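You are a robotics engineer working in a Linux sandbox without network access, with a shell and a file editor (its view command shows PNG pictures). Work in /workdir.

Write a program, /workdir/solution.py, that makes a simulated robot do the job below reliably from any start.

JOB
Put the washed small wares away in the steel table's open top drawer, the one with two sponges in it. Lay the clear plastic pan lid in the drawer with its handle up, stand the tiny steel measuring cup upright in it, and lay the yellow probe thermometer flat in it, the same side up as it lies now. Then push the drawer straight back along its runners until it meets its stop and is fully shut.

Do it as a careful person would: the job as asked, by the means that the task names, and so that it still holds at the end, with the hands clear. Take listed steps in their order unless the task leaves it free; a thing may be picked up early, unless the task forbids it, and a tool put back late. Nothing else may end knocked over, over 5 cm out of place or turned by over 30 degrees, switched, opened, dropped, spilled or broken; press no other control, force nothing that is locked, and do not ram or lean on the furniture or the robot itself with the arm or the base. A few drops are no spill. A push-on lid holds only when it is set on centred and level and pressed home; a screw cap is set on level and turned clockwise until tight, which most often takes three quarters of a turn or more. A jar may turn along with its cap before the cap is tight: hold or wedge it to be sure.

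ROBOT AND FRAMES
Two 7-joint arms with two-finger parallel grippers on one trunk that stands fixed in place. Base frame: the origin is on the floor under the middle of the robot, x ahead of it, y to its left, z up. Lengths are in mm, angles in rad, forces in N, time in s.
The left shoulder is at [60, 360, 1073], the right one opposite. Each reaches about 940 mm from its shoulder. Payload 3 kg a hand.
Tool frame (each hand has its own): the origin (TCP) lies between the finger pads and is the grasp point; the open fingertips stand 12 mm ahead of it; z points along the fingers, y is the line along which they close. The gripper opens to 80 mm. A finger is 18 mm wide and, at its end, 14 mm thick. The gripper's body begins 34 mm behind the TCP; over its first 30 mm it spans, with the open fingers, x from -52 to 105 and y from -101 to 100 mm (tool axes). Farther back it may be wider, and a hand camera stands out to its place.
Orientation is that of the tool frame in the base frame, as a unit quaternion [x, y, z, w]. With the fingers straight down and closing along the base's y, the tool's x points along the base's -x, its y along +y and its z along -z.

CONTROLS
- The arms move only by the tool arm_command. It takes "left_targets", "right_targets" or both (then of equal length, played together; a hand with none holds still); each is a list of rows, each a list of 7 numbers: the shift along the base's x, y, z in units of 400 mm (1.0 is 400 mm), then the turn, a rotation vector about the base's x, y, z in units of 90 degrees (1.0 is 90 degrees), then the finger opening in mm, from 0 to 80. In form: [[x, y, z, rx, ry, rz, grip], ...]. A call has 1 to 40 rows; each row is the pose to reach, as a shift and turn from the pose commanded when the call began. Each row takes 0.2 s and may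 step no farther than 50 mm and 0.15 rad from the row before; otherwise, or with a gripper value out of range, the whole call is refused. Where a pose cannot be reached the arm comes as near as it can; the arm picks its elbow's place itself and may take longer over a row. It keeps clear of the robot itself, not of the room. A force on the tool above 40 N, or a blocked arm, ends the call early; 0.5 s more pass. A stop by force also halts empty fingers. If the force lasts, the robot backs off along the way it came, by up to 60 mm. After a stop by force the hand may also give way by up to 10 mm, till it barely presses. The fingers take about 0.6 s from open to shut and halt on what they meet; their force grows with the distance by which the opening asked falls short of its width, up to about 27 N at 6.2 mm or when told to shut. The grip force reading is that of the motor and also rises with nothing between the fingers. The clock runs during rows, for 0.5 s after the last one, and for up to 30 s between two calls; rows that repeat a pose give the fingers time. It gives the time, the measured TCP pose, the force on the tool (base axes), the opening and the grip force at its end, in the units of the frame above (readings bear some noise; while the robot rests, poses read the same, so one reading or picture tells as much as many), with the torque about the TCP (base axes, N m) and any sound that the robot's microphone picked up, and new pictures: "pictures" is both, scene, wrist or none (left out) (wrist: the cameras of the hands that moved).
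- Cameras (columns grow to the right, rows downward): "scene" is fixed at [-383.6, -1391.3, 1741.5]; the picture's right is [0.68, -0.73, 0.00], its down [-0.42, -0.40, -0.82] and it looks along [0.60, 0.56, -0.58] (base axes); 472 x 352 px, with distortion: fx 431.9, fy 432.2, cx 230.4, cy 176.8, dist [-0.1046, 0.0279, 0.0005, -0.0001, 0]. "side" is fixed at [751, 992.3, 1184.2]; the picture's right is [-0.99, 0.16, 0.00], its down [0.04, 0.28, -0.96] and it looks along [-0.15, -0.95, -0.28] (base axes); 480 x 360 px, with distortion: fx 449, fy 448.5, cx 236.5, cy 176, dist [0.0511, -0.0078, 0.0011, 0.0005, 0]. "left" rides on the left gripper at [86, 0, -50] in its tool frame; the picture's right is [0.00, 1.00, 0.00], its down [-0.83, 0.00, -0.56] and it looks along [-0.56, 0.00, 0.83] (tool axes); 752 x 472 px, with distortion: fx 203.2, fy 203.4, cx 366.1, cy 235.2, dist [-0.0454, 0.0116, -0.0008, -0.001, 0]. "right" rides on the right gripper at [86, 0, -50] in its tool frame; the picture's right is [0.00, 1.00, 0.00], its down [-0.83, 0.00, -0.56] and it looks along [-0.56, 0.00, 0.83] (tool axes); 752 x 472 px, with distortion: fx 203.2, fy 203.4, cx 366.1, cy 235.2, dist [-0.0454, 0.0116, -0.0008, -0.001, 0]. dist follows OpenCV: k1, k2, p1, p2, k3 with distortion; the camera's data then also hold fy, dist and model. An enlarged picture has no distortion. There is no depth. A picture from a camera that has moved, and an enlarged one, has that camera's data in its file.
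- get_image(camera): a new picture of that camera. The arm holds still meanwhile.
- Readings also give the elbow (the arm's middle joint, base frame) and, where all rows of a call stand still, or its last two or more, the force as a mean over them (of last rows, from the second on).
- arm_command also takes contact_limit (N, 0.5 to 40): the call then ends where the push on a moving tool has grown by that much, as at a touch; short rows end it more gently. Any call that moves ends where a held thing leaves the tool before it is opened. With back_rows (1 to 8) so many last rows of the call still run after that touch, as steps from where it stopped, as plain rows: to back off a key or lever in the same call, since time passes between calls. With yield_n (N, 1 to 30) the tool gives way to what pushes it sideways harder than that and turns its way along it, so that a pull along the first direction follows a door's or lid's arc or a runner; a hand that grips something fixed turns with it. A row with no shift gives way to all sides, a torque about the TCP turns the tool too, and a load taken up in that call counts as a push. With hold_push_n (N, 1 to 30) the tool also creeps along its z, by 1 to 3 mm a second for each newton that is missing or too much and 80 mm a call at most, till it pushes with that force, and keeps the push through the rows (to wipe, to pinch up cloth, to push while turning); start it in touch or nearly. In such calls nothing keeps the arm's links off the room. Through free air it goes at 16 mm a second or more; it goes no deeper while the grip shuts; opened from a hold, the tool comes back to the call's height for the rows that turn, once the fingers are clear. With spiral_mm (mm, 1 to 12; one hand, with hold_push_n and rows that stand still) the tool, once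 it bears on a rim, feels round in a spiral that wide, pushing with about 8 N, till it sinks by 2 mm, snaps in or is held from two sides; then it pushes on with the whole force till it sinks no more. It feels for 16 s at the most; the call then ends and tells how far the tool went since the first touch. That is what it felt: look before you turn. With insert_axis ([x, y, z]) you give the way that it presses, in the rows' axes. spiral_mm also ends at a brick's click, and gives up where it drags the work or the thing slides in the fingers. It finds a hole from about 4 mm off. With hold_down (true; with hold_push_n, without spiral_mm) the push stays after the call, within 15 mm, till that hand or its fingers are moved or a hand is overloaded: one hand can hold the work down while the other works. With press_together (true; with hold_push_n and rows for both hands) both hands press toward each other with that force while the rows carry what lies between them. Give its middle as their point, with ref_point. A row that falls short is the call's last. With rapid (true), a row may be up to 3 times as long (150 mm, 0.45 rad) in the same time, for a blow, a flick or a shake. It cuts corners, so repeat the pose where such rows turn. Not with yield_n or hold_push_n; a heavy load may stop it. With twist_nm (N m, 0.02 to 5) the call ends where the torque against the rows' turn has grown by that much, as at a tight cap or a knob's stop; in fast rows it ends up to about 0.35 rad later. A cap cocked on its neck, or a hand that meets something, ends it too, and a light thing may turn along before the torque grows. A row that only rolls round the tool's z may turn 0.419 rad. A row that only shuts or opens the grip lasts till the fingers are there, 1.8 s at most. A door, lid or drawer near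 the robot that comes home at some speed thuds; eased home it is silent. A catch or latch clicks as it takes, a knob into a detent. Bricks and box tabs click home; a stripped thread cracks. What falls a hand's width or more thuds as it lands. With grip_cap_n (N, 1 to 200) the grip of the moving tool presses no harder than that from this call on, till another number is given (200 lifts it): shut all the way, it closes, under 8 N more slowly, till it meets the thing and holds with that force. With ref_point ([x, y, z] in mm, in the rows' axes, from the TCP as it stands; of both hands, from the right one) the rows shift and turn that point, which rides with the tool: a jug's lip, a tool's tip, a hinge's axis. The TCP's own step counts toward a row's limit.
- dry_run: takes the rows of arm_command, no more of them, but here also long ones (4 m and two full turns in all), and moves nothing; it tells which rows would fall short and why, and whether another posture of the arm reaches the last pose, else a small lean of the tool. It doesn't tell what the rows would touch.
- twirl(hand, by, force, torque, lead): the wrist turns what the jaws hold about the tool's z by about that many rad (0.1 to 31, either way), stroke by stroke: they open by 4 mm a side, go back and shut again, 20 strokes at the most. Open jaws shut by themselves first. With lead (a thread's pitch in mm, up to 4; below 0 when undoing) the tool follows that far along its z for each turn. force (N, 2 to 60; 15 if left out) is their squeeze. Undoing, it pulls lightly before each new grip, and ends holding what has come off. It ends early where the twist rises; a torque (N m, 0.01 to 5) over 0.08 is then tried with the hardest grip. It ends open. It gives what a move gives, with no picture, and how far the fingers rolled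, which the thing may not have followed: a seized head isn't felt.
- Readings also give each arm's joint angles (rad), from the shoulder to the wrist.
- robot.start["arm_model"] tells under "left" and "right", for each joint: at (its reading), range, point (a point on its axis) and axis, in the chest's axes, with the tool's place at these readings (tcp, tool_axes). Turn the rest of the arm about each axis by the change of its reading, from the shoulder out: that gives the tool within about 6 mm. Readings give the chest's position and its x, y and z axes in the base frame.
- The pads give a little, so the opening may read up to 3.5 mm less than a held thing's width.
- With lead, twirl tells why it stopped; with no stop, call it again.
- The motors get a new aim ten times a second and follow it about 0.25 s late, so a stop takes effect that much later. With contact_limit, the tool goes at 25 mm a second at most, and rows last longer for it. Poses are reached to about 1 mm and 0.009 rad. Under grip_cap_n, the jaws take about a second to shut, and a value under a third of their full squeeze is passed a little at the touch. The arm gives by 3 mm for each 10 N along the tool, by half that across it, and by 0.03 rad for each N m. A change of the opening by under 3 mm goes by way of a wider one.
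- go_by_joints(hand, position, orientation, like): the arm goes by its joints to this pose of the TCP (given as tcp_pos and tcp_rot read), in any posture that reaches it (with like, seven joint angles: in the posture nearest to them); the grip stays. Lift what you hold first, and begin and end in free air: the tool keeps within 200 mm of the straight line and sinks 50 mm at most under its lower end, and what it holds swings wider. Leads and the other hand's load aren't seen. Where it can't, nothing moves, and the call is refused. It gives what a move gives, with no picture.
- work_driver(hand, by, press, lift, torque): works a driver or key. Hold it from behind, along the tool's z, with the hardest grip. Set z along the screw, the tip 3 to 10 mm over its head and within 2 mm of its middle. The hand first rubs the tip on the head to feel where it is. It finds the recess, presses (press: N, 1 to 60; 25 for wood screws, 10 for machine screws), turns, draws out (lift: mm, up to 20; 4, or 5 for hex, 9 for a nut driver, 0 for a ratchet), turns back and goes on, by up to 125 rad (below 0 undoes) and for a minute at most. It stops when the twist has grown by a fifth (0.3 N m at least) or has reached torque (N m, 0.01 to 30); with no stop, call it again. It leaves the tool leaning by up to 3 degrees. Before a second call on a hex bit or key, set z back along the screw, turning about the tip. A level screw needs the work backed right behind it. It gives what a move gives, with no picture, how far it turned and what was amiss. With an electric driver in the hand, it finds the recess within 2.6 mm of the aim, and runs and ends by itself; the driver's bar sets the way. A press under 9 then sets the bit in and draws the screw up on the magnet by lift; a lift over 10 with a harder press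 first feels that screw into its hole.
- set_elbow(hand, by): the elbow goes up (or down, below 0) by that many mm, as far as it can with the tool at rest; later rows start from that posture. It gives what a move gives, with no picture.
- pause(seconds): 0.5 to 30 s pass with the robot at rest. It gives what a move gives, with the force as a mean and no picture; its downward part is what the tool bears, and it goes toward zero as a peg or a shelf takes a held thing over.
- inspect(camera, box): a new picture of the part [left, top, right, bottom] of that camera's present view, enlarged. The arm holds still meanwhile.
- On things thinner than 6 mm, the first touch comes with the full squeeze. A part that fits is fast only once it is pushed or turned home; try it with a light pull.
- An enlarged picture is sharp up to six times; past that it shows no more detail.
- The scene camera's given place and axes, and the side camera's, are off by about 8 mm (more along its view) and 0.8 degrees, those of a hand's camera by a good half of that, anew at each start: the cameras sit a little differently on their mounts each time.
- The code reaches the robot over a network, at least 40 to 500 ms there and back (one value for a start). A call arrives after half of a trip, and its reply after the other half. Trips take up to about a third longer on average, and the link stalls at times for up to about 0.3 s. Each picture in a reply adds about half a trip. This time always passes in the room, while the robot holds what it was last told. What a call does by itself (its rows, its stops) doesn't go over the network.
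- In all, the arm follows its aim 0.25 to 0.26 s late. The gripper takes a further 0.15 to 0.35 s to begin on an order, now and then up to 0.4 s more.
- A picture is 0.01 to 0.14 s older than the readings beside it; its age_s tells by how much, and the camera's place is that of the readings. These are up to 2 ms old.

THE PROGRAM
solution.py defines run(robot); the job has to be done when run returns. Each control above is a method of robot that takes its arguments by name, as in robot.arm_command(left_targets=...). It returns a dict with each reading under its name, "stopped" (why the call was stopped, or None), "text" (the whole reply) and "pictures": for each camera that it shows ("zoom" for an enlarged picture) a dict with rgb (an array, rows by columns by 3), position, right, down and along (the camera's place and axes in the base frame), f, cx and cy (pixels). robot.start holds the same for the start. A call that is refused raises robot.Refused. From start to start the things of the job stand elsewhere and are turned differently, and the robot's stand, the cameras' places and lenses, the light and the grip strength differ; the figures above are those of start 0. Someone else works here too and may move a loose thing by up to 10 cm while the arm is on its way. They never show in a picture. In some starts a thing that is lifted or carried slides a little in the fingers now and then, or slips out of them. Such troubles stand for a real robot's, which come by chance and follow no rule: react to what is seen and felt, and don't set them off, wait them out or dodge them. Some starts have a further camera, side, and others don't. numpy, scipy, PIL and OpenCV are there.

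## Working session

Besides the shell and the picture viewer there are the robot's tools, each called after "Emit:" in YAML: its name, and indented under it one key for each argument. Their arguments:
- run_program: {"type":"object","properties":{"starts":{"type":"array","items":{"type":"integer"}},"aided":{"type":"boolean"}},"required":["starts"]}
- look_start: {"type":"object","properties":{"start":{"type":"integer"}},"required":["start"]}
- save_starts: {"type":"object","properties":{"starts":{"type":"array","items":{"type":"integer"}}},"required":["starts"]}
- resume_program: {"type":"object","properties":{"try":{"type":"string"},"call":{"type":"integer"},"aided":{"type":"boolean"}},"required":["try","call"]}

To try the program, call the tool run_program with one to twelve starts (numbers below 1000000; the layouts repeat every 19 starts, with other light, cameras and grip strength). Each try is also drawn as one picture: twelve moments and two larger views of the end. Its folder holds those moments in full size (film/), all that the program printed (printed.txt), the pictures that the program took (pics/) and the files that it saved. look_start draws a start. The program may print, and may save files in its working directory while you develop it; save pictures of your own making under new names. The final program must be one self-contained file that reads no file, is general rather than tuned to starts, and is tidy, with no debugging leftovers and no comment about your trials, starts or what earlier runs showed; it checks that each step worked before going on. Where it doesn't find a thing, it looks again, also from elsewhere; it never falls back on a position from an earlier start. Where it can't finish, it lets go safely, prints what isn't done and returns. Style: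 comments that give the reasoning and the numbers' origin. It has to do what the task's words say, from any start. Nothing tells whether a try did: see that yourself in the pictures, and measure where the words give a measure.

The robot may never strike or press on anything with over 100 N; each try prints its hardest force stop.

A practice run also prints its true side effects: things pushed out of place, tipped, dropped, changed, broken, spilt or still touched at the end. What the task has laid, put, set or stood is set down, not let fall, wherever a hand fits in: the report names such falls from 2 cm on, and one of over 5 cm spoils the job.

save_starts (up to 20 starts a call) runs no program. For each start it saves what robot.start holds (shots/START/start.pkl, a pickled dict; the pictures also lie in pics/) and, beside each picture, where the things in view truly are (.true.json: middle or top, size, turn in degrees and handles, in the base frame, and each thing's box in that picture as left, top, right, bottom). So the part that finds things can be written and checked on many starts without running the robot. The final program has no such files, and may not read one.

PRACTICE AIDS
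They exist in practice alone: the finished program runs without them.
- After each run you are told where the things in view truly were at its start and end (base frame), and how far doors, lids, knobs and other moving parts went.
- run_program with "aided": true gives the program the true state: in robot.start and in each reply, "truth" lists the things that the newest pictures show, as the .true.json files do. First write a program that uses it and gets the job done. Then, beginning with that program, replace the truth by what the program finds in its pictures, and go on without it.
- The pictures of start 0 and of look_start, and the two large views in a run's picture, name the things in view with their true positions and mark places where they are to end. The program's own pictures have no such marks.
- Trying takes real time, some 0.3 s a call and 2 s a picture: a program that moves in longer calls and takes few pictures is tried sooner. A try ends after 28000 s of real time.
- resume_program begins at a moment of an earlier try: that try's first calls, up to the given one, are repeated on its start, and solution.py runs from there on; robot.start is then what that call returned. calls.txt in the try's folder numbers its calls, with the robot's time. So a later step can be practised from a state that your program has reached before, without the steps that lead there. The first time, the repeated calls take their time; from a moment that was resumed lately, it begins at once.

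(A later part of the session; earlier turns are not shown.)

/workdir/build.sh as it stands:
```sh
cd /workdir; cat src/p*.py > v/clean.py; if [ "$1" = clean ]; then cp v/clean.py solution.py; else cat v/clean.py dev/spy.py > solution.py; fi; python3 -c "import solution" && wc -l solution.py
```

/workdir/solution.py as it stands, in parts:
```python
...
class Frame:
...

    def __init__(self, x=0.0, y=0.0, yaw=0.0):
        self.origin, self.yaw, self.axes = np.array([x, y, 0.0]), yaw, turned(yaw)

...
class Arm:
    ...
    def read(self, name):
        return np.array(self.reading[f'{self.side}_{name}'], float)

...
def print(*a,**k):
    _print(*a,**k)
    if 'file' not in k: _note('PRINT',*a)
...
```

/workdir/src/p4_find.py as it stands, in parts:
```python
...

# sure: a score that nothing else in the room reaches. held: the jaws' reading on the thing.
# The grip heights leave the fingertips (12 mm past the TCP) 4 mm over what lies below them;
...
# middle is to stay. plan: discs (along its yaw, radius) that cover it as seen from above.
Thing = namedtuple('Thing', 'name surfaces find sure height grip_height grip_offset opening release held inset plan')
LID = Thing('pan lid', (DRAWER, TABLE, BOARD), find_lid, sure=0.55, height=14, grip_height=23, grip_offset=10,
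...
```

```bash
cd /workdir && python3 rep.py 020 | cut -c1-170 | grep -v "inf inf"; python3 swings.py 020 | head -4; sed -n '/def put_away/,$p' src/p7_job.py
```

```text
== 020_start81 330.1 lid840:0.56 lid625:0.83 cup880:0.76 ter880:0.90 cup625:0.88 ter625:0.95
  10 MOVED pan lid [ 568. -807.] [ 612. -855.] late
  51 MOVED measuring cup [387. -19.] [452.  37.]
  51 Setback: the measuring cup lies out of reach.
  85 MOVED thermometer [233.   9.] [262. -85.] late
  133 push_to<shut_drawer [700.7, -53.7, 705.5] w0.0: heard: thud
== 020_start86 330.6 lid840:0.65 lid625:0.63 cup880:0.83 ter880:0.72 cup625:0.91 ter625:0.95
  10 MOVED pan lid [ 351. -554.] [ 425. -617.] late
  13 pan lid 840 [ 354. -551.] 57 0.53 None NONE truth [ 352. -555. 852.] 56 tilt 0
  13 Setback: the pan lid is no longer to be seen where it was.
  44 MOVED measuring cup [271.   3.] [207. -34.] late
  78 MOVED thermometer [ 101. -257.] [ 120. -176.] late
  112 push_to<shut_drawer [735.7, -90.0, 704.5] w0.0: heard: thud
== 020_start88 330.5 lid840:0.67 lid625:0.79 cup880:0.77 ter880:0.91 cup625:0.87 ter625:0.95
  10 MOVED pan lid [ 321. -735.] [ 268. -696.] late
  38 MOVED measuring cup [ 241. -256.] [ 302. -241.] late
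  60 MOVED thermometer [ 150. -137.] [ 130. -218.]
  62 thermometer 880 [ 147. -130.] 122 0.57 True NONE truth [ 149. -133. 889.] 124 tilt 0
  62 Setback: the thermometer is no longer to be seen where it was.
== 020_start91 331.0 lid840:0.58 lid625:0.92 cup880:0.82 ter880:0.70 cup625:0.91 ter625:0.95
  10 MOVED pan lid [ 252. -806.] [ 232. -741.]
  34 Setback: the pan lid is not between the fingers.
  74 MOVED measuring cup [ 250. -163.] [ 296. -241.]
  106 MOVED thermometer [  68. -267.] [  52. -238.] late
  128 pan lid 625 [ 30. -121.] 0 0.48 None weak truth [ 34. -122. 636.] -180 tilt 0
82
bin
   020_start86 29 joints<swing<lay_in 9.4 78 [ 349. -558.  965.] [ 149. -230.  965.]
   020_start81 37 joints<swing<lay_in 9.1 87 [ 350. -760.  964.] [ 150. -229.  967.]
    def put_away(self, thing, where):
        """Take the thing and lay it in, starting afresh from wherever it is after each setback.

        where is the surface to search first, or None while the last sighting holds.
        """
        arm, impasses = self.arm, 0
        for _ in range(TRIES):
            try:
                if not arm.held:
                    seen = self.search(thing, where) if where else self.seen.get(thing)
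                    if seen is None:
                        print(f'The {thing.name} is nowhere to be seen standing or lying as it should.')
                        return
                    if self.display_up is None:
                        self.display_up = seen.display_up
                    if seen.surface is DRAWER and self.may_stay(thing, seen):
                        return
                    stance = self.approach(thing)
                    if stance.lean.any():
                        self.bring_nearer(thing, stance)
                        where = None
                        continue
                    self.close_on(thing, stance)
                self.lay_in(thing)
                if self.lies_in_drawer(thing):
                    return
                where = None
            except Setback as setback:
                print(f'Setback: {setback}.')
                where = DRAWER if arm.tcp[0] < 0 else TABLE if arm.tcp[1] > -350 or thing is not LID else BOARD
                attempt(self.back_off)
                impasses += isinstance(setback, Impasse)
                if impasses > 1:  # going on would only meet the same obstacle again
                    break
        if arm.held:
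            attempt(self.give_back)

    def confirm(self, thing):
        try:
            return self.lies_in_drawer(thing)
        except Setback as setback:
            print(f'Setback: {setback}.')
            return False

    def back_off(self):
        """After a setback: get the hand clear, and with a thing in it, see anew what is in its way."""
        arm = self.arm
        if not arm.held:  # the fingers open only part way while they are down among the things
            arm.fingers(max(arm.opening, 50))
            arm.rise()
            arm.draw_in()
            arm.fingers(80)
        elif self.taken_at.lean.any():  # held aslant, it would not stand in the drawer
            self.give_back()
        elif arm.tcp[0] < 0:
            view = self.look_over(DRAWER, DRAWER.lookouts[1])
            for thing in [thing for thing, seen in self.seen.items() if seen.surface is DRAWER]:
                self.sight(thing, view, DRAWER, DRAWER.area)
        else:
            arm.rise()
            arm.draw_in()

    def give_back(self):
        """Set the held thing down where it was taken."""
        arm, (tcp, yaw, lean) = self.arm, self.taken_at
        arm.rise()
        arm.move(at(tcp, TRAVEL_Z), yaw, lean)
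        arm.move(tcp - 15 * UP, step=4, feel=3)
        arm.fingers(arm.held.release)
        arm.rise()

    # ------------------------------------------------------------ shutting the drawer

    def shut_drawer(self):
        """Two straight pushes with the shut fingers on the drawer's middle line.

        The handle of the open drawer can be too close to the robot's platform, so the first
        push is on the panel. The second is on the handle, since with the fingers on the panel
        the hand's body would meet the table's edge before the drawer is home.
        """
        # The fingertips start 20 mm before the panel, and 35 mm below its top. Leaning toward
        # the table keeps the hand's body off the panel.
        before, lean = np.array([-self.drawn_out - 28, 0, PANEL_TOP - 23]), np.array([0.2, 0])
        # With the drawer shut, the pads bear on the bar here: its radius and half a finger before it.
        home, handle_lean = np.array([HANDLE_U - 14, 0, HANDLE_Z - 6]), np.array([0.35, 0])
        # A shoulder nearer than 380 mm cramps the arm.
        able = [arm for arm in (self.left, self.arm) if arm.radius(before) > 380
                and arm.slack(home, tool_axes(np.pi, handle_lean)) > 15]
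        if not able:
            raise Setback('neither arm can follow the drawer all the way')
        arm = able[0]
        self.arm.park()
        arm.swing(at(before, TRAVEL_Z), np.pi, lean)
        arm.opening = 0.0
        try:
            arm.move(before)
            if arm.push_to(at((-115, 0), before[2])):  # the drawer then stands some 110 mm open
                raise Setback('the drawer is caught on something')
            arm.move(at((-185, 0), before[2]), np.pi, handle_lean)  # 23 mm clear of the handle
            arm.move(at((-185, 0), home[2]), step=20)
            # The stop is hard, so the last 14 mm go at 3 mm a second.
            stopped = arm.push_to(home - (14, 0, 0)) or arm.push_to(home + (12, 0, 0), step=0.6, feel=9)
            if not stopped:
                raise Setback("the drawer's stop was not felt")
            if arm.tcp[0] < home[0] - 7:
                raise Setback('the drawer stops short of shut')
        finally:
            arm.move((min(arm.tcp[0] - 15, -130), 0, arm.tcp[2]), step=15)
            arm.rise()
            arm.fingers(80)


def run(robot):
    job = Job(robot)
    if not attempt(job.find_drawer):
        print('Not done: nothing is put away, and the drawer is still open.')
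        return
    job.put_away(LID, BOARD)
    job.put_away(CUP, TABLE)
    job.put_away(THERMOMETER, TABLE)
    # One thing may have been upset while the next went in, so look at all three once more.
    undone = []
    for thing in (LID, CUP, THERMOMETER):
        if not job.confirm(thing):
            undone.append(f'the {thing.name} is not in the drawer as it should be')
    if not attempt(job.shut_drawer):
        undone.append('the drawer is not shut')
    print('Not done: ' + '; '.join(undone) + '.' if undone else 'Done: all three are in the drawer, and it is shut.')
```

```bash
cd /workdir && python3 - <<'E'
p='src/p4_find.py';s=open(p).read()
i=s.index('# sure: a score');j=s.index('Thing = namedtuple')
s=s[:i]+'''# surfaces          where it may lie, at first or after a slip
# sure              a score that nothing else in the room reaches
# grip_height       leaves the fingertips (12 mm past the TCP) 4 mm over the surface, or over the
#                   lid's plate; the cup is taken by its rim, where it is widest
# opening, release  the jaws' width before the grip, and on letting go among the other things
# held              the jaws' reading on the thing
# inset             how far from a surface's edges its middle is to stay
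# plan              discs (place along its yaw, radius) that cover it as seen from above
'''+s[j:]
s=s.replace("4 mm over the surface, or over the\n#                   lid's plate; the cup","some mm over the surface, or over the\n#                   lid's plate; the cup")
open(p,'w').write(s)
E
sh build.sh clean && cat > unused.py <<'E'
import ast,collections,re
src=open('solution.py').read();t=ast.parse(src)
names=collections.Counter(re.findall(r'[A-Za-z_]\w*',re.sub(r'#.*','',src)))
for n in ast.walk(t):
    d=[n.name] if isinstance(n,(ast.FunctionDef,ast.ClassDef)) else [n.id] if isinstance(n,ast.Name) and isinstance(n.ctx,ast.Store) else [a.asname or a.name for a in n.names] if isinstance(n,(ast.Import,ast.ImportFrom)) else [n.arg] if isinstance(n,ast.arg) else []
    for x in d:
        if names[x]<2 and x not in('run','__init__'): print('unused',x,n.lineno)
E
python3 unused.py; grep -n -i "open(\|truth\|trial\|start [0-9]\|debug\|earlier\|practice\|imwrite" solution.py; awk 'length > 120' solution.py | wc -l; cp solution.py v/final_candidate1.py
```

```text
1219 solution.py
1172:        # The fingertips start 20 mm before the panel, and 35 mm below its top. Leaning toward
0
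```

Emit:
run_program:
  starts: [121,122,123,124,125,126,127,128,129,130,131,132]

```text
start 121: the program ran to its end; ended at 205 s after 104 calls; force stops 0; side effects: none; picture: runs/021_start121/film.png
truly, at the start (base frame, mm): clear pan lid middle [485.0, -950.0, 852.0], turned -137.0 degrees; landing table top drawer tray top [712.0, -136.0, 625.0], turned -135.0 degrees; tiny measuring cup middle [739.0, -442.0, 900.0], turned 0.0 degrees; probe thermometer middle [829.0, -304.0, 889.0], turned -35.0 degrees; landing table top drawer middle [641.0, -65.0, 685.0], slid to 330.0 (shut 0.0, open 440.0)
truly, at the end (base frame, mm): clear pan lid middle [908.0, -501.0, 636.0], turned 135.0 degrees; tiny measuring cup middle [844.0, -300.0, 644.0], turned 0.0 degrees; probe thermometer middle [785.0, -335.0, 633.0], turned 105.0 degrees; landing table top drawer middle [874.0, -298.0, 685.0], slid to -0.0 (shut 0.0, open 440.0); sponge middle [898.0, -219.0, 641.0]
truly, parts that move: landing table top drawer slides from 0 (shut) to 440 (open) mm: 330 at the start, -0 to 330 on the way, -0 at the end; sanitizer pail bail turns from 0 (shut) to 220 (open) degrees: -0 at the start, -0 to -0 on the way, -0 at the end; landing table middle drawer slides from 0 (shut) to 440 (open) mm: -0 at the start, -0 to -0 on the way, -0 at the end
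Setback: the pan lid is not between the fingers.
Done: all three are in the drawer, and it is shut.

start 122: the program ran to its end; ended at 221 s after 106 calls; force stops 0; side effects: none; picture: runs/021_start122/film.png
truly, at the start (base frame, mm): clear pan lid middle [632.0, -677.0, 852.0], turned -29.0 degrees; landing table top drawer tray top [818.0, 111.0, 625.0], turned -135.0 degrees; tiny measuring cup middle [903.0, -230.0, 900.0], turned 16.0 degrees; probe thermometer middle [900.0, -11.0, 889.0], turned 79.0 degrees; landing table top drawer middle [747.0, 183.0, 685.0], slid to 330.0 (shut 0.0, open 440.0)
truly, at the end (base frame, mm): clear pan lid middle [949.0, -189.0, 636.0], turned -45.0 degrees; tiny measuring cup middle [851.0, -116.0, 644.0], turned 118.0 degrees; probe thermometer middle [810.0, -38.0, 889.0], turned 78.0 degrees; landing table top drawer middle [980.0, -51.0, 685.0], slid to -0.0 (shut 0.0, open 440.0); pot brush middle [1212.0, 310.0, 902.0], turned -132.0 degrees; sponge middle [1004.0, 28.0, 641.0]
truly, parts that move: landing table top drawer slides from 0 (shut) to 440 (open) mm: 330 at the start, -0 to 330 on the way, -0 at the end; sanitizer pail bail turns from 0 (shut) to 220 (open) degrees: -0 at the start, -0 to -0 on the way, -0 at the end; landing table middle drawer slides from 0 (shut) to 440 (open) mm: -0 at the start, -0 to -0 on the way, -0 at the end
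Setback: the pan lid is not between the fingers.
Setback: there is no room for the thermometer where the hand can go.
Setback: there is no room for the thermometer where the hand can go.
Not done: the thermometer is not in the drawer as it should be.

start 123: the program ran to its end; ended at 205 s after 88 calls; force stops 0; side effects: none; picture: runs/021_start123/film.png
truly, at the start (base frame, mm): clear pan lid middle [463.0, -897.0, 852.0], turned -25.0 degrees; landing table top drawer tray top [677.0, -101.0, 625.0], turned -135.0 degrees; tiny measuring cup middle [644.0, -422.0, 900.0], turned -91.0 degrees; probe thermometer middle [775.0, -229.0, 889.0], turned -103.0 degrees; landing table top drawer middle [606.0, -29.0, 685.0], slid to 330.0 (shut 0.0, open 440.0)
truly, at the end (base frame, mm): clear pan lid middle [873.0, -469.0, 636.0], turned -45.0 degrees; tiny measuring cup middle [868.0, -297.0, 644.0], turned 178.0 degrees; probe thermometer middle [710.0, -321.0, 633.0], turned 165.0 degrees; landing table top drawer middle [839.0, -263.0, 685.0], slid to -0.0 (shut 0.0, open 440.0); sponge middle [863.0, -184.0, 641.0]
truly, parts that move: landing table top drawer slides from 0 (shut) to 440 (open) mm: 330 at the start, -0 to 330 on the way, -0 at the end; sanitizer pail bail turns from 0 (shut) to 220 (open) degrees: -0 at the start, -0 to -0 on the way, -0 at the end; landing table middle drawer slides from 0 (shut) to 440 (open) mm: -0 at the start, -0 to -0 on the way, -0 at the end
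Done: all three are in the drawer, and it is shut.

start 124: the program ran to its end; ended at 201 s after 100 calls; force stops 0; side effects: none; picture: runs/021_start124/film.png
truly, at the start (base frame, mm): clear pan lid middle [626.0, -764.0, 852.0], turned 12.0 degrees; landing table top drawer tray top [748.0, -101.0, 625.0], turned -135.0 degrees; tiny measuring cup middle [961.0, -313.0, 900.0], turned 7.0 degrees; probe thermometer middle [682.0, -325.0, 889.0], turned 68.0 degrees; landing table top drawer middle [676.0, -29.0, 685.0], slid to 330.0 (shut 0.0, open 440.0)
truly, at the end (base frame, mm): clear pan lid middle [940.0, -467.0, 636.0], turned -45.0 degrees; tiny measuring cup middle [933.0, -302.0, 644.0], turned -83.0 degrees; probe thermometer middle [785.0, -320.0, 633.0], turned 164.0 degrees; landing table top drawer middle [910.0, -262.0, 685.0], slid to -0.0 (shut 0.0, open 440.0); sponge middle [933.0, -184.0, 641.0]
truly, parts that move: landing table top drawer slides from 0 (shut) to 440 (open) mm: 330 at the start, -0 to 330 on the way, -0 at the end; sanitizer pail bail turns from 0 (shut) to 220 (open) degrees: -0 at the start, -0 to -0 on the way, -0 at the end; suds pail bail turns from 0 (shut) to 220 (open) degrees: -0 at the start, -0 to -0 on the way, -0 at the end
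Done: all three are in the drawer, and it is shut.

start 125: the program ran to its end; ended at 249 s after 114 calls; force stops 0; side effects: none; picture: runs/021_start125/film.png
truly, at the start (base frame, mm): clear pan lid middle [627.0, -588.0, 852.0], turned -96.0 degrees; landing table top drawer tray top [818.0, 112.0, 625.0], turned -135.0 degrees; tiny measuring cup middle [987.0, -308.0, 900.0], turned 115.0 degrees; probe thermometer middle [837.0, -83.0, 889.0], turned -97.0 degrees; landing table top drawer middle [747.0, 183.0, 685.0], slid to 330.0 (shut 0.0, open 440.0)
truly, at the end (base frame, mm): clear pan lid middle [1015.0, -254.0, 636.0], turned 135.0 degrees; tiny measuring cup middle [828.0, -144.0, 644.0], turned -62.0 degrees; probe thermometer middle [865.0, -99.0, 633.0], turned 136.0 degrees; landing table top drawer middle [980.0, -50.0, 685.0], slid to -0.0 (shut 0.0, open 440.0); sponge middle [1004.0, 29.0, 641.0]
truly, parts that move: landing table top drawer slides from 0 (shut) to 440 (open) mm: 330 at the start, -0 to 330 on the way, -0 at the end; sanitizer pail bail turns from 0 (shut) to 220 (open) degrees: -0 at the start, -0 to -0 on the way, -0 at the end; landing table middle drawer slides from 0 (shut) to 440 (open) mm: -0 at the start, -0 to -0 on the way, -0 at the end; suds pail bail turns from 0 (shut) to 220 (open) degrees: -0 at the start, -0 to -0 on the way, -0 at the end
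Done: all three are in the drawer, and it is shut.

start 126: the program ran to its end; ended at 185 s after 88 calls; force stops 0; side effects: none; picture: runs/021_start126/film.png
truly, at the start (base frame, mm): clear pan lid middle [479.0, -872.0, 852.0], turned 28.0 degrees; landing table top drawer tray top [748.0, -101.0, 625.0], turned -135.0 degrees; tiny measuring cup middle [764.0, -476.0, 900.0], turned 34.0 degrees; probe thermometer middle [792.0, -268.0, 889.0], turned 79.0 degrees; landing table top drawer middle [676.0, -29.0, 685.0], slid to 330.0 (shut 0.0, open 440.0)
truly, at the end (base frame, mm): clear pan lid middle [941.0, -468.0, 636.0], turned -45.0 degrees; tiny measuring cup middle [837.0, -297.0, 644.0], turned -59.0 degrees; probe thermometer middle [975.0, -261.0, 633.0], turned 15.0 degrees; landing table top drawer middle [910.0, -262.0, 685.0], slid to -0.0 (shut 0.0, open 440.0); sponge middle [933.0, -184.0, 641.0]
truly, parts that move: landing table top drawer slides from 0 (shut) to 440 (open) mm: 330 at the start, -0 to 330 on the way, -0 at the end; sanitizer pail bail turns from 0 (shut) to 220 (open) degrees: -0 at the start, -0 to -0 on the way, -0 at the end; landing table middle drawer slides from 0 (shut) to 440 (open) mm: -0 at the start, -0 to -0 on the way, -0 at the end
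Done: all three are in the drawer, and it is shut.

start 127: the program ran to its end; ended at 199 s after 103 calls; force stops 0; side effects: none; picture: runs/021_start127/film.png
truly, at the start (base frame, mm): clear pan lid middle [467.0, -911.0, 852.0], turned -162.0 degrees; landing table top drawer tray top [677.0, -101.0, 625.0], turned -135.0 degrees; tiny measuring cup middle [697.0, -346.0, 900.0], turned 102.0 degrees; probe thermometer middle [897.0, -400.0, 889.0], turned 19.0 degrees; landing table top drawer middle [606.0, -29.0, 685.0], slid to 330.0 (shut 0.0, open 440.0)
truly, at the end (base frame, mm): clear pan lid middle [870.0, -467.0, 636.0], turned 135.0 degrees; tiny measuring cup middle [772.0, -297.0, 644.0], turned 101.0 degrees; probe thermometer middle [789.0, -345.0, 633.0], turned 15.0 degrees; landing table top drawer middle [839.0, -263.0, 685.0], slid to -0.0 (shut 0.0, open 440.0); sponge middle [863.0, -184.0, 641.0]
truly, parts that move: landing table top drawer slides from 0 (shut) to 440 (open) mm: 330 at the start, -0 to 330 on the way, -0 at the end; sanitizer pail bail turns from 0 (shut) to 220 (open) degrees: -0 at the start, -0 to -0 on the way, -0 at the end; landing table middle drawer slides from 0 (shut) to 440 (open) mm: -0 at the start, -0 to -0 on the way, -0 at the end; suds pail bail turns from 0 (shut) to 220 (open) degrees: -0 at the start, -0 to -0 on the way, -0 at the end
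Setback: the pan lid is not between the fingers.
Done: all three are in the drawer, and it is shut.

start 128: the program ran to its end; ended at 258 s after 113 calls; force stops 0; side effects: none; picture: runs/021_start128/film.png
truly, at the start (base frame, mm): clear pan lid middle [432.0, -746.0, 852.0], turned 24.0 degrees; landing table top drawer tray top [677.0, -101.0, 625.0], turned -135.0 degrees; tiny measuring cup middle [815.0, -418.0, 900.0], turned -41.0 degrees; probe thermometer middle [1030.0, -377.0, 889.0], turned 25.0 degrees; landing table top drawer middle [606.0, -29.0, 685.0], slid to 330.0 (shut 0.0, open 440.0)
truly, at the end (base frame, mm): clear pan lid middle [871.0, -467.0, 636.0], turned -45.0 degrees; tiny measuring cup middle [858.0, -299.0, 644.0], turned -122.0 degrees; probe thermometer middle [721.0, -323.0, 633.0], turned 165.0 degrees; landing table top drawer middle [839.0, -263.0, 685.0], slid to -0.0 (shut 0.0, open 440.0); sponge middle [863.0, -184.0, 641.0]
truly, parts that move: landing table top drawer slides from 0 (shut) to 440 (open) mm: 330 at the start, -0 to 330 on the way, -0 at the end; sanitizer pail bail turns from 0 (shut) to 220 (open) degrees: -0 at the start, -0 to -0 on the way, -0 at the end; landing table middle drawer slides from 0 (shut) to 440 (open) mm: -0 at the start, -0 to -0 on the way, -0 at the end; suds pail bail turns from 0 (shut) to 220 (open) degrees: -0 at the start, -0 to -0 on the way, -0 at the end
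Done: all three are in the drawer, and it is shut.

start 129: the program ran to its end; ended at 262 s after 119 calls; force stops 0; side effects: none; picture: runs/021_start129/film.png
truly, at the start (base frame, mm): clear pan lid middle [830.0, -700.0, 852.0], turned 144.0 degrees; landing table top drawer tray top [550.0, 107.0, 625.0], turned -90.0 degrees; tiny measuring cup middle [834.0, -56.0, 900.0], turned 86.0 degrees; probe thermometer middle [668.0, -108.0, 889.0], turned 70.0 degrees; landing table top drawer middle [449.0, 107.0, 685.0], slid to 330.0 (shut 0.0, open 440.0); pot brush middle [780.0, 527.0, 902.0], turned -87.0 degrees; rubber spatula middle [880.0, 522.0, 887.0], turned -93.0 degrees
truly, at the end (base frame, mm): clear pan lid middle [842.0, -373.0, 891.0], turned 129.0 degrees; landing table top drawer tray top [880.0, 107.0, 625.0], turned -90.0 degrees; tiny measuring cup middle [820.0, 96.0, 644.0], turned 35.0 degrees; probe thermometer middle [741.0, -20.0, 633.0], turned -150.0 degrees; landing table top drawer middle [779.0, 107.0, 685.0], slid to -0.0 (shut 0.0, open 440.0); sponge middle [740.0, 180.0, 641.0]
truly, parts that move: landing table top drawer slides from 0 (shut) to 440 (open) mm: 330 at the start, -0 to 330 on the way, -0 at the end; sanitizer pail bail turns from 0 (shut) to 220 (open) degrees: -0 at the start, -0 to -0 on the way, -0 at the end; suds pail bail turns from 0 (shut) to 220 (open) degrees: -0 at the start, -0 to -0 on the way, -0 at the end; landing table middle drawer slides from 0 (shut) to 440 (open) mm: -0 at the start, -0 to -0 on the way, -0 at the end
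Setback: the pan lid is not between the fingers.
The pan lid is nowhere to be seen standing or lying as it should.
Not done: the pan lid is not in the drawer as it should be.

start 130: the program ran to its end; ended at 309 s after 157 calls; force stops 0; side effects: none; picture: runs/021_start130/film.png
truly, at the start (base frame, mm): clear pan lid middle [471.0, -983.0, 852.0], turned 69.0 degrees; landing table top drawer tray top [748.0, -101.0, 625.0], turned -135.0 degrees; tiny measuring cup middle [833.0, -327.0, 900.0], turned 0.0 degrees; probe thermometer middle [988.0, -425.0, 889.0], turned -84.0 degrees; landing table top drawer middle [676.0, -29.0, 685.0], slid to 330.0 (shut 0.0, open 440.0)
truly, at the end (base frame, mm): clear pan lid middle [940.0, -469.0, 636.0], turned -45.0 degrees; tiny measuring cup middle [945.0, -290.0, 644.0], turned -113.0 degrees; probe thermometer middle [785.0, -324.0, 633.0], turned 165.0 degrees; landing table top drawer middle [910.0, -262.0, 685.0], slid to -0.0 (shut 0.0, open 440.0); sponge middle [933.0, -184.0, 641.0]
truly, parts that move: landing table top drawer slides from 0 (shut) to 440 (open) mm: 330 at the start, -0 to 330 on the way, -0 at the end; sanitizer pail bail turns from 0 (shut) to 220 (open) degrees: -0 at the start, -0 to -0 on the way, -0 at the end; landing table middle drawer slides from 0 (shut) to 440 (open) mm: -0 at the start, -0 to -0 on the way, -0 at the end; suds pail bail turns from 0 (shut) to 220 (open) degrees: -0 at the start, -0 to -0 on the way, -0 at the end
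Setback: the pan lid is not between the fingers.
Setback: the measuring cup is not between the fingers.
Setback: the thermometer is not between the fingers.
Done: all three are in the drawer, and it is shut.

start 131: the program ran to its end; ended at 208 s after 100 calls; force stops 0; side effects: none; picture: runs/021_start131/film.png
truly, at the start (base frame, mm): clear pan lid middle [453.0, -885.0, 852.0], turned 75.0 degrees; landing table top drawer tray top [748.0, -101.0, 625.0], turned -135.0 degrees; tiny measuring cup middle [974.0, -470.0, 900.0], turned -100.0 degrees; probe thermometer middle [850.0, -277.0, 889.0], turned 24.0 degrees; landing table top drawer middle [676.0, -29.0, 685.0], slid to 330.0 (shut 0.0, open 440.0)
truly, at the end (base frame, mm): clear pan lid middle [940.0, -468.0, 636.0], turned -45.0 degrees; tiny measuring cup middle [953.0, -292.0, 644.0], turned 170.0 degrees; probe thermometer middle [793.0, -327.0, 633.0], turned 165.0 degrees; landing table top drawer middle [910.0, -263.0, 685.0], slid to -0.0 (shut 0.0, open 440.0); sponge middle [933.0, -184.0, 641.0]
truly, parts that move: landing table top drawer slides from 0 (shut) to 440 (open) mm: 330 at the start, -0 to 330 on the way, -0 at the end; sanitizer pail bail turns from 0 (shut) to 220 (open) degrees: -0 at the start, -0 to -0 on the way, -0 at the end; landing table middle drawer slides from 0 (shut) to 440 (open) mm: -0 at the start, -0 to -0 on the way, -0 at the end; suds pail bail turns from 0 (shut) to 220 (open) degrees: -0 at the start, -0 to -0 on the way, -0 at the end
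Done: all three are in the drawer, and it is shut.

start 132: the program ran to its end; ended at 231 s after 101 calls; force stops 0; side effects: none; picture: runs/021_start132/film.png
truly, at the start (base frame, mm): clear pan lid middle [813.0, -530.0, 852.0], turned -91.0 degrees; landing table top drawer tray top [550.0, 8.0, 625.0], turned -90.0 degrees; tiny measuring cup middle [855.0, -147.0, 900.0], turned -23.0 degrees; probe thermometer middle [670.0, 52.0, 889.0], turned -87.0 degrees; landing table top drawer middle [449.0, 7.0, 685.0], slid to 330.0 (shut 0.0, open 440.0); pot brush middle [696.0, 427.0, 902.0], turned -87.0 degrees; rubber spatula middle [796.0, 422.0, 887.0], turned -93.0 degrees
truly, at the end (base frame, mm): clear pan lid middle [944.0, -117.0, 636.0], turned 180.0 degrees; tiny measuring cup middle [819.0, 3.0, 644.0], turned -83.0 degrees; probe thermometer middle [755.0, -87.0, 633.0], turned 120.0 degrees; landing table top drawer middle [779.0, 7.0, 685.0], slid to -0.0 (shut 0.0, open 440.0); pot brush middle [696.0, 427.0, 902.0], turned -87.0 degrees; sponge middle [740.0, 80.0, 641.0]
truly, parts that move: landing table top drawer slides from 0 (shut) to 440 (open) mm: 330 at the start, -0 to 330 on the way, -0 at the end; sanitizer pail bail turns from 0 (shut) to 220 (open) degrees: -0 at the start, -0 to -0 on the way, -0 at the end; landing table middle drawer slides from 0 (shut) to 440 (open) mm: -0 at the start, -0 to -0 on the way, -0 at the end; suds pail bail turns from 0 (shut) to 220 (open) degrees: -0 at the start, -0 to -0 on the way, -0 at the end
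Done: all three are in the drawer, and it is shut.
```

```bash
cd /workdir && ls runs/021_start122 runs/021_start122/pics | head -20; sed -n 17,62p runs/021_start122/calls.txt | cut -c1-170
```

```text
runs/021_start122:
calls.txt
film
film.png
pics
printed.txt
solution.py

runs/021_start122/pics:
000_left.json
000_left.png
000_right.json
000_right.png
000_scene.json
000_scene.png
000_side.json
000_side.png
004_right.json
004_right.png
006_right.json
17 34.3 s arm_command
18 36.4 s arm_command
19 38.0 s arm_command
20 39.1 s arm_command
21 41.5 s go_by_joints
22 43.2 s go_by_joints
23 44.9 s go_by_joints
24 46.6 s arm_command
25 48.4 s arm_command
26 50.9 s arm_command
27 52.8 s arm_command
28 55.2 s arm_command
29 56.6 s arm_command
30 58.4 s arm_command
31 60.2 s go_by_joints
32 60.5 s get_image
33 68.9 s go_by_joints
34 69.2 s get_image
35 72.2 s go_by_joints
36 72.5 s get_image
37 74.0 s arm_command
38 74.3 s get_image
39 77.1 s arm_command
40 79.0 s arm_command
41 80.6 s arm_command
42 82.2 s arm_command
43 86.2 s arm_command
44 88.1 s arm_command
45 89.5 s arm_command
46 89.8 s get_image
47 94.3 s go_by_joints
48 94.6 s get_image
49 96.2 s arm_command
50 96.4 s get_image
51 99.2 s arm_command
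52 101.4 s arm_command
53 103.7 s arm_command
54 106.1 s go_by_joints
55 108.0 s arm_command
56 109.6 s arm_command
57 113.8 s arm_command
58 115.5 s arm_command
59 117.3 s arm_command
60 119.5 s arm_command
61 120.9 s arm_command
62 121.1 s get_image
```

View /workdir/runs/021_start129/film.png

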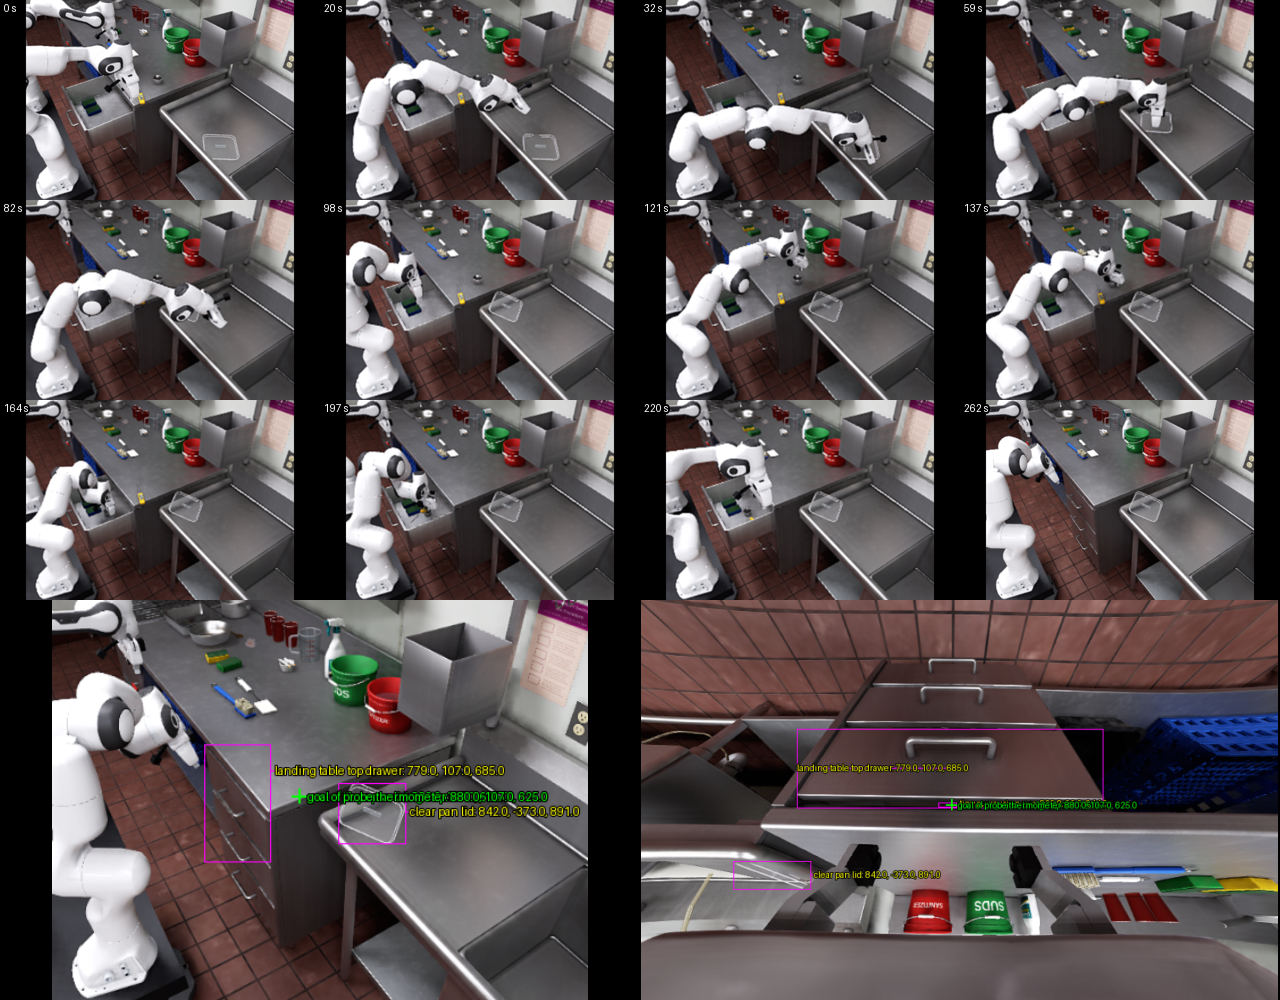

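```bash
cd /workdir && ls && wc -l src/*.py && cat build.sh && cat src/p1_geom.py src/p2*.py
```

```text
build.sh
dev
elb.py
lg.py
lib.py
mont.py
moved.py
pics
rep.py
runs
shots
show.py
solution.py
src
src_bak1
src_bak2
src_bak3
src_fallen
start0
summ.py
summ2.py
swings.py
t1.py
t10.py
t11.py
t12.py
t13.py
t14.py
t15.py
t16.py
t17.py
t18.py
t19.py
t2.py
t20.py
t21.py
t22.py
t23.py
t24.py
t25.py
t26.py
t27.py
t3.py
t4.py
t5.py
t6.py
t7.py
t8.py
t9.py
tv.py
unused.py
v
  112 src/p1_geom.py
   96 src/p2_view.py
  113 src/p3_room.py
  100 src/p4_find.py
  215 src/p5_arm.py
  115 src/p6_room.py
  468 src/p7_job.py
 1219 total
cd /workdir; cat src/p*.py > v/clean.py; if [ "$1" = clean ]; then cp v/clean.py solution.py; else cat v/clean.py dev/spy.py > solution.py; fi; python3 -c "import solution" && wc -l solution.py
"""Put the pan lid, the measuring cup and the thermometer into the open drawer, then shut it.

The drawer is known by its two sponges. Its edges give the room frame in which everything is
planned: the origin lies on the floor under the table's front edge, on the drawer's middle
line; u runs along the runners into the table, v to the left, z up. Lengths are in mm.

The right hand, on whose side the things lie, carries them. It grips from above, since only
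an upright hand fits into the drawer; what lies too far off for that is first brought nearer
with the hand leaning outward. Sizes of the furniture and of the things were measured once,
in pictures and by touch. Where they all are is found anew in the hand cameras' pictures.
"""
from collections import namedtuple

import cv2
import numpy as np
from scipy.ndimage import maximum_filter1d, uniform_filter1d
from scipy.optimize import least_squares
from scipy.spatial.transform import Rotation

# ---------------------------------------------------------------- the furniture

TABLE_Z, BOARD_Z, DRAWER_Z = 880.0, 840.0, 625.0  # table top, drainboard, the drawer's floor
WALL_TOP, PANEL_TOP = 793.0, 823.0                # the drawer's walls and its front panel
SPONGE_TOP = DRAWER_Z + 32
WALL_V = 249.5     # the top of a side wall, from the drawer's middle line
EDGE_U = 3.0       # the bright streak on the table's rounded front edge
PANEL_U = 15.0     # the middle of the front panel's top when the drawer is shut
HANDLE_U, HANDLE_Z = -33.0, 712.0  # the middle of the handle's bar then

# area is the free part (u from, u to, v from, v to). In a search the camera is aimed at the
# lookouts in turn: they overlap, so what glare hides in one picture shows in the next.
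Surface = namedtuple('Surface', 'z area lookouts')
TABLE = Surface(TABLE_Z, (0, 560, -290, 260), ((240, -100), (70, -170), (300, 80)))
BOARD = Surface(BOARD_Z, (135, 700, -965, -440), ((400, -690), (250, -590), (400, -830)))
DRAWER = Surface(DRAWER_Z, (-400, 130, -247, 247), ((-125, -122), (-150, 20), (-190, -160)))

TRAVEL_Z = 965.0   # at this TCP height even the held lid passes 20 mm over the cup's rim


class Setback(Exception):
    """A step did not go as planned; the text says what was seen or felt."""


class Impasse(Setback):
    """A setback that trying again will hardly cure: a blocked move, or a want of room."""


# ---------------------------------------------------------------- geometry

UP = np.array([0.0, 0.0, 1.0])


def unit(vector):
    return vector / np.linalg.norm(vector, axis=-1, keepdims=True)


def distance(a, b):
    return np.linalg.norm(np.subtract(a, b), axis=-1)


def heading(angle):
    return np.stack([np.cos(angle), np.sin(angle)], -1)


def bearing(vector):
    return np.arctan2(vector[..., 1], vector[..., 0])


def wrap(angle):
    return (angle + np.pi) % (2 * np.pi) - np.pi


def turned(angle):
    return Rotation.from_rotvec(angle * UP).as_matrix()


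def at(place, z):
    """The point (or points) over a place at height z."""
    return np.insert(np.asarray(place, float)[..., :2], 2, z, axis=-1)


def around(place, reach):
    return (place[0] - reach, place[0] + reach, place[1] - reach, place[1] + reach)


def widened(area, by):
    return np.add(area, [-by, by, -by, by])


class Frame:
    """A frame on the floor, given by its place and its turn in the robot's base frame."""

    def __init__(self, x=0.0, y=0.0, yaw=0.0):
        self.origin, self.yaw, self.axes = np.array([x, y, 0.0]), yaw, turned(yaw)

    def from_base(self, point):
        return (np.asarray(point, float) - self.origin) @ self.axes

    def to_base(self, point):
        return np.asarray(point, float) @ self.axes.T + self.origin


class Grid:
    """Evenly spaced places over an area; the first index runs along u, the second along v."""

    def __init__(self, area, step):
        self.step = step
        ticks = [np.arange(low, high + step / 2, step) for low, high in (area[:2], area[2:])]
        self.places = np.stack(np.meshgrid(*ticks, indexing='ij'), -1)

    def place(self, index):
        return self.places[0, 0] + self.step * np.asarray(index, float)


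# ---------------------------------------------------------------- pictures

# A hand camera's place and its right, down and along axes in the tool frame, as specified.
CAMERA_PLACE = np.array([86.0, 0.0, -50.0])
CAMERA_AXES = np.array([[0, 1, 0], [-0.83, 0, -0.56], [-0.56, 0, 0.83]]).T
MOUNT_SPREAD = np.repeat([4.5, 0.008], 3)  # how far (mm, rad) it is said to sit off that

Patch = namedtuple('Patch', 'centroid middle yaw length width whole')


class View:
    """A hand camera's picture, which can be redrawn as a level plane seen from above."""

    def __init__(self, picture, opening, mount_error=(0.0,) * 6):
        self.picture = picture
        self.remount(mount_error)
        # The room is mostly bare steel, so its near-grey pixels give the colour cast.
        rgb = np.asarray(picture['rgb'], np.float32)
        high = rgb.max(2)
        steel = rgb[(rgb.min(2) > 0.65 * high) & (high > 70) & (high < 235)]
        self.rgb = rgb / np.median(steel / steel.mean(1, keepdims=True), 0) if len(steel) else rgb
        # The hand fills the lowest rows. The fingers are blanked with 5 mm to spare.
        self.usable = np.ones(high.shape, np.float32)
        self.usable[385:] = 0
        for side in (-1, 1):
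            finger = np.array([(x, side * (opening / 2 + y), z) for x in (-14, 14)
                               for y, z in ((-5, 17), (18, 17), (-5, -34), (40, -34))])
            outline = self.pixels((finger - CAMERA_PLACE) @ CAMERA_AXES).astype(np.int32)
            cv2.fillConvexPoly(self.usable, cv2.convexHull(outline), 0)

    def remount(self, error):
        """Correct the camera's given pose by a shift and a turn in its own axes."""
        given = np.array([self.picture[name] for name in ('right', 'down', 'along')], float).T
        self.place = np.array(self.picture['position'], float) + given @ error[:3]
        self.axes = given @ Rotation.from_rotvec(error[3:]).as_matrix()

    def ray(self, frame, points):
        return (frame.to_base(points) - self.place) @ self.axes

    def hit(self, frame, ray, z):
        ray = self.axes @ ray
        return frame.from_base(self.place + ray * (z - self.place[2]) / ray[2])[:2]

    def pixels(self, rays):
        p = self.picture
        k1, k2, p1, p2, k3 = p.get('dist', np.zeros(5))
        depth = np.maximum(rays[..., 2], 1e-3)
        x, y = rays[..., 0] / depth, rays[..., 1] / depth
        r2 = x * x + y * y
        radial = 1 + r2 * (k1 + r2 * (k2 + r2 * k3))
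        column = p['cx'] + p['f'] * (x * radial + 2 * p1 * x * y + p2 * (r2 + 2 * x * x))
        row = p['cy'] + p.get('fy', p['f']) * (y * radial + 2 * p2 * x * y + p1 * (r2 + 2 * y * y))
        # The lens formula holds only up to the picture's corners.
        outside = r2 > 1.3 * (p['cx'] ** 2 + p['cy'] ** 2) / p['f'] ** 2
        return np.where(outside[..., None], -99, np.stack([column, row], -1)).astype(np.float32)

    def top(self, frame, grid, z):
        """The colours over the grid at height z, and which of its cells the camera sees."""
        source = self.pixels(self.ray(frame, at(grid.places, z)))
        rgb = cv2.remap(self.rgb, source, None, cv2.INTER_LINEAR, borderMode=cv2.BORDER_REPLICATE)
        return rgb, cv2.remap(self.usable, source, None, cv2.INTER_LINEAR) > 0.99


def grown(mask, cells):
    return cv2.dilate(mask.astype(np.uint8), np.ones((2 * cells + 1,) * 2, np.uint8)) > 0


def patches(tint, strong, seen, grid):
    """Coloured patches; each ends where its tint has fallen to half, however sharp the picture."""
    found = []
    # Growing by 4 mm joins the pieces that glare cuts a patch into; under 4 cm2 it is a speck.
    count, labels = cv2.connectedComponents(grown(strong & seen, int(4 / grid.step)).astype(np.uint8))
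    for near in (labels == label for label in range(1, count)):
        core = near & strong
        if core.sum() * grid.step ** 2 > 400:
            cells = np.argwhere(near & (tint > 0.5 * np.median(tint[core]))).astype(np.float32)
            middle, sides, angle = cv2.minAreaRect(cells)
            width, length = (np.sort(sides) + 1) * grid.step
            yaw = np.radians(angle + 90 * (sides[1] > sides[0]))
            found.append(Patch(grid.place(cells.mean(0)), grid.place(middle), yaw, length, width, seen[near].all()))
    return found


def edge_field(rgb, seen, grain):
    """For each cell, the direction of the edge there, as a vector at twice its normal's angle.

    Doubling the angle makes light and dark lines look alike, and any edge well above the
    grain (grey levels a cell) counts as 1: steel and clear plastic change with every view.
    """
    smooth = cv2.GaussianBlur(rgb, (0, 0), 0.8)
    du, dv = (cv2.Sobel(smooth, cv2.CV_32F, 1 - k, k, scale=1 / 8) for k in (1, 0))
    tensor = np.dstack([part.mean(2) for part in (du * du - dv * dv, 2 * du * dv, du * du + dv * dv)])
    tensor = cv2.GaussianBlur(tensor * seen[..., None], (0, 0), 1.2)
    return tensor[..., :2] / (tensor[..., 2:] + grain ** 2)
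```

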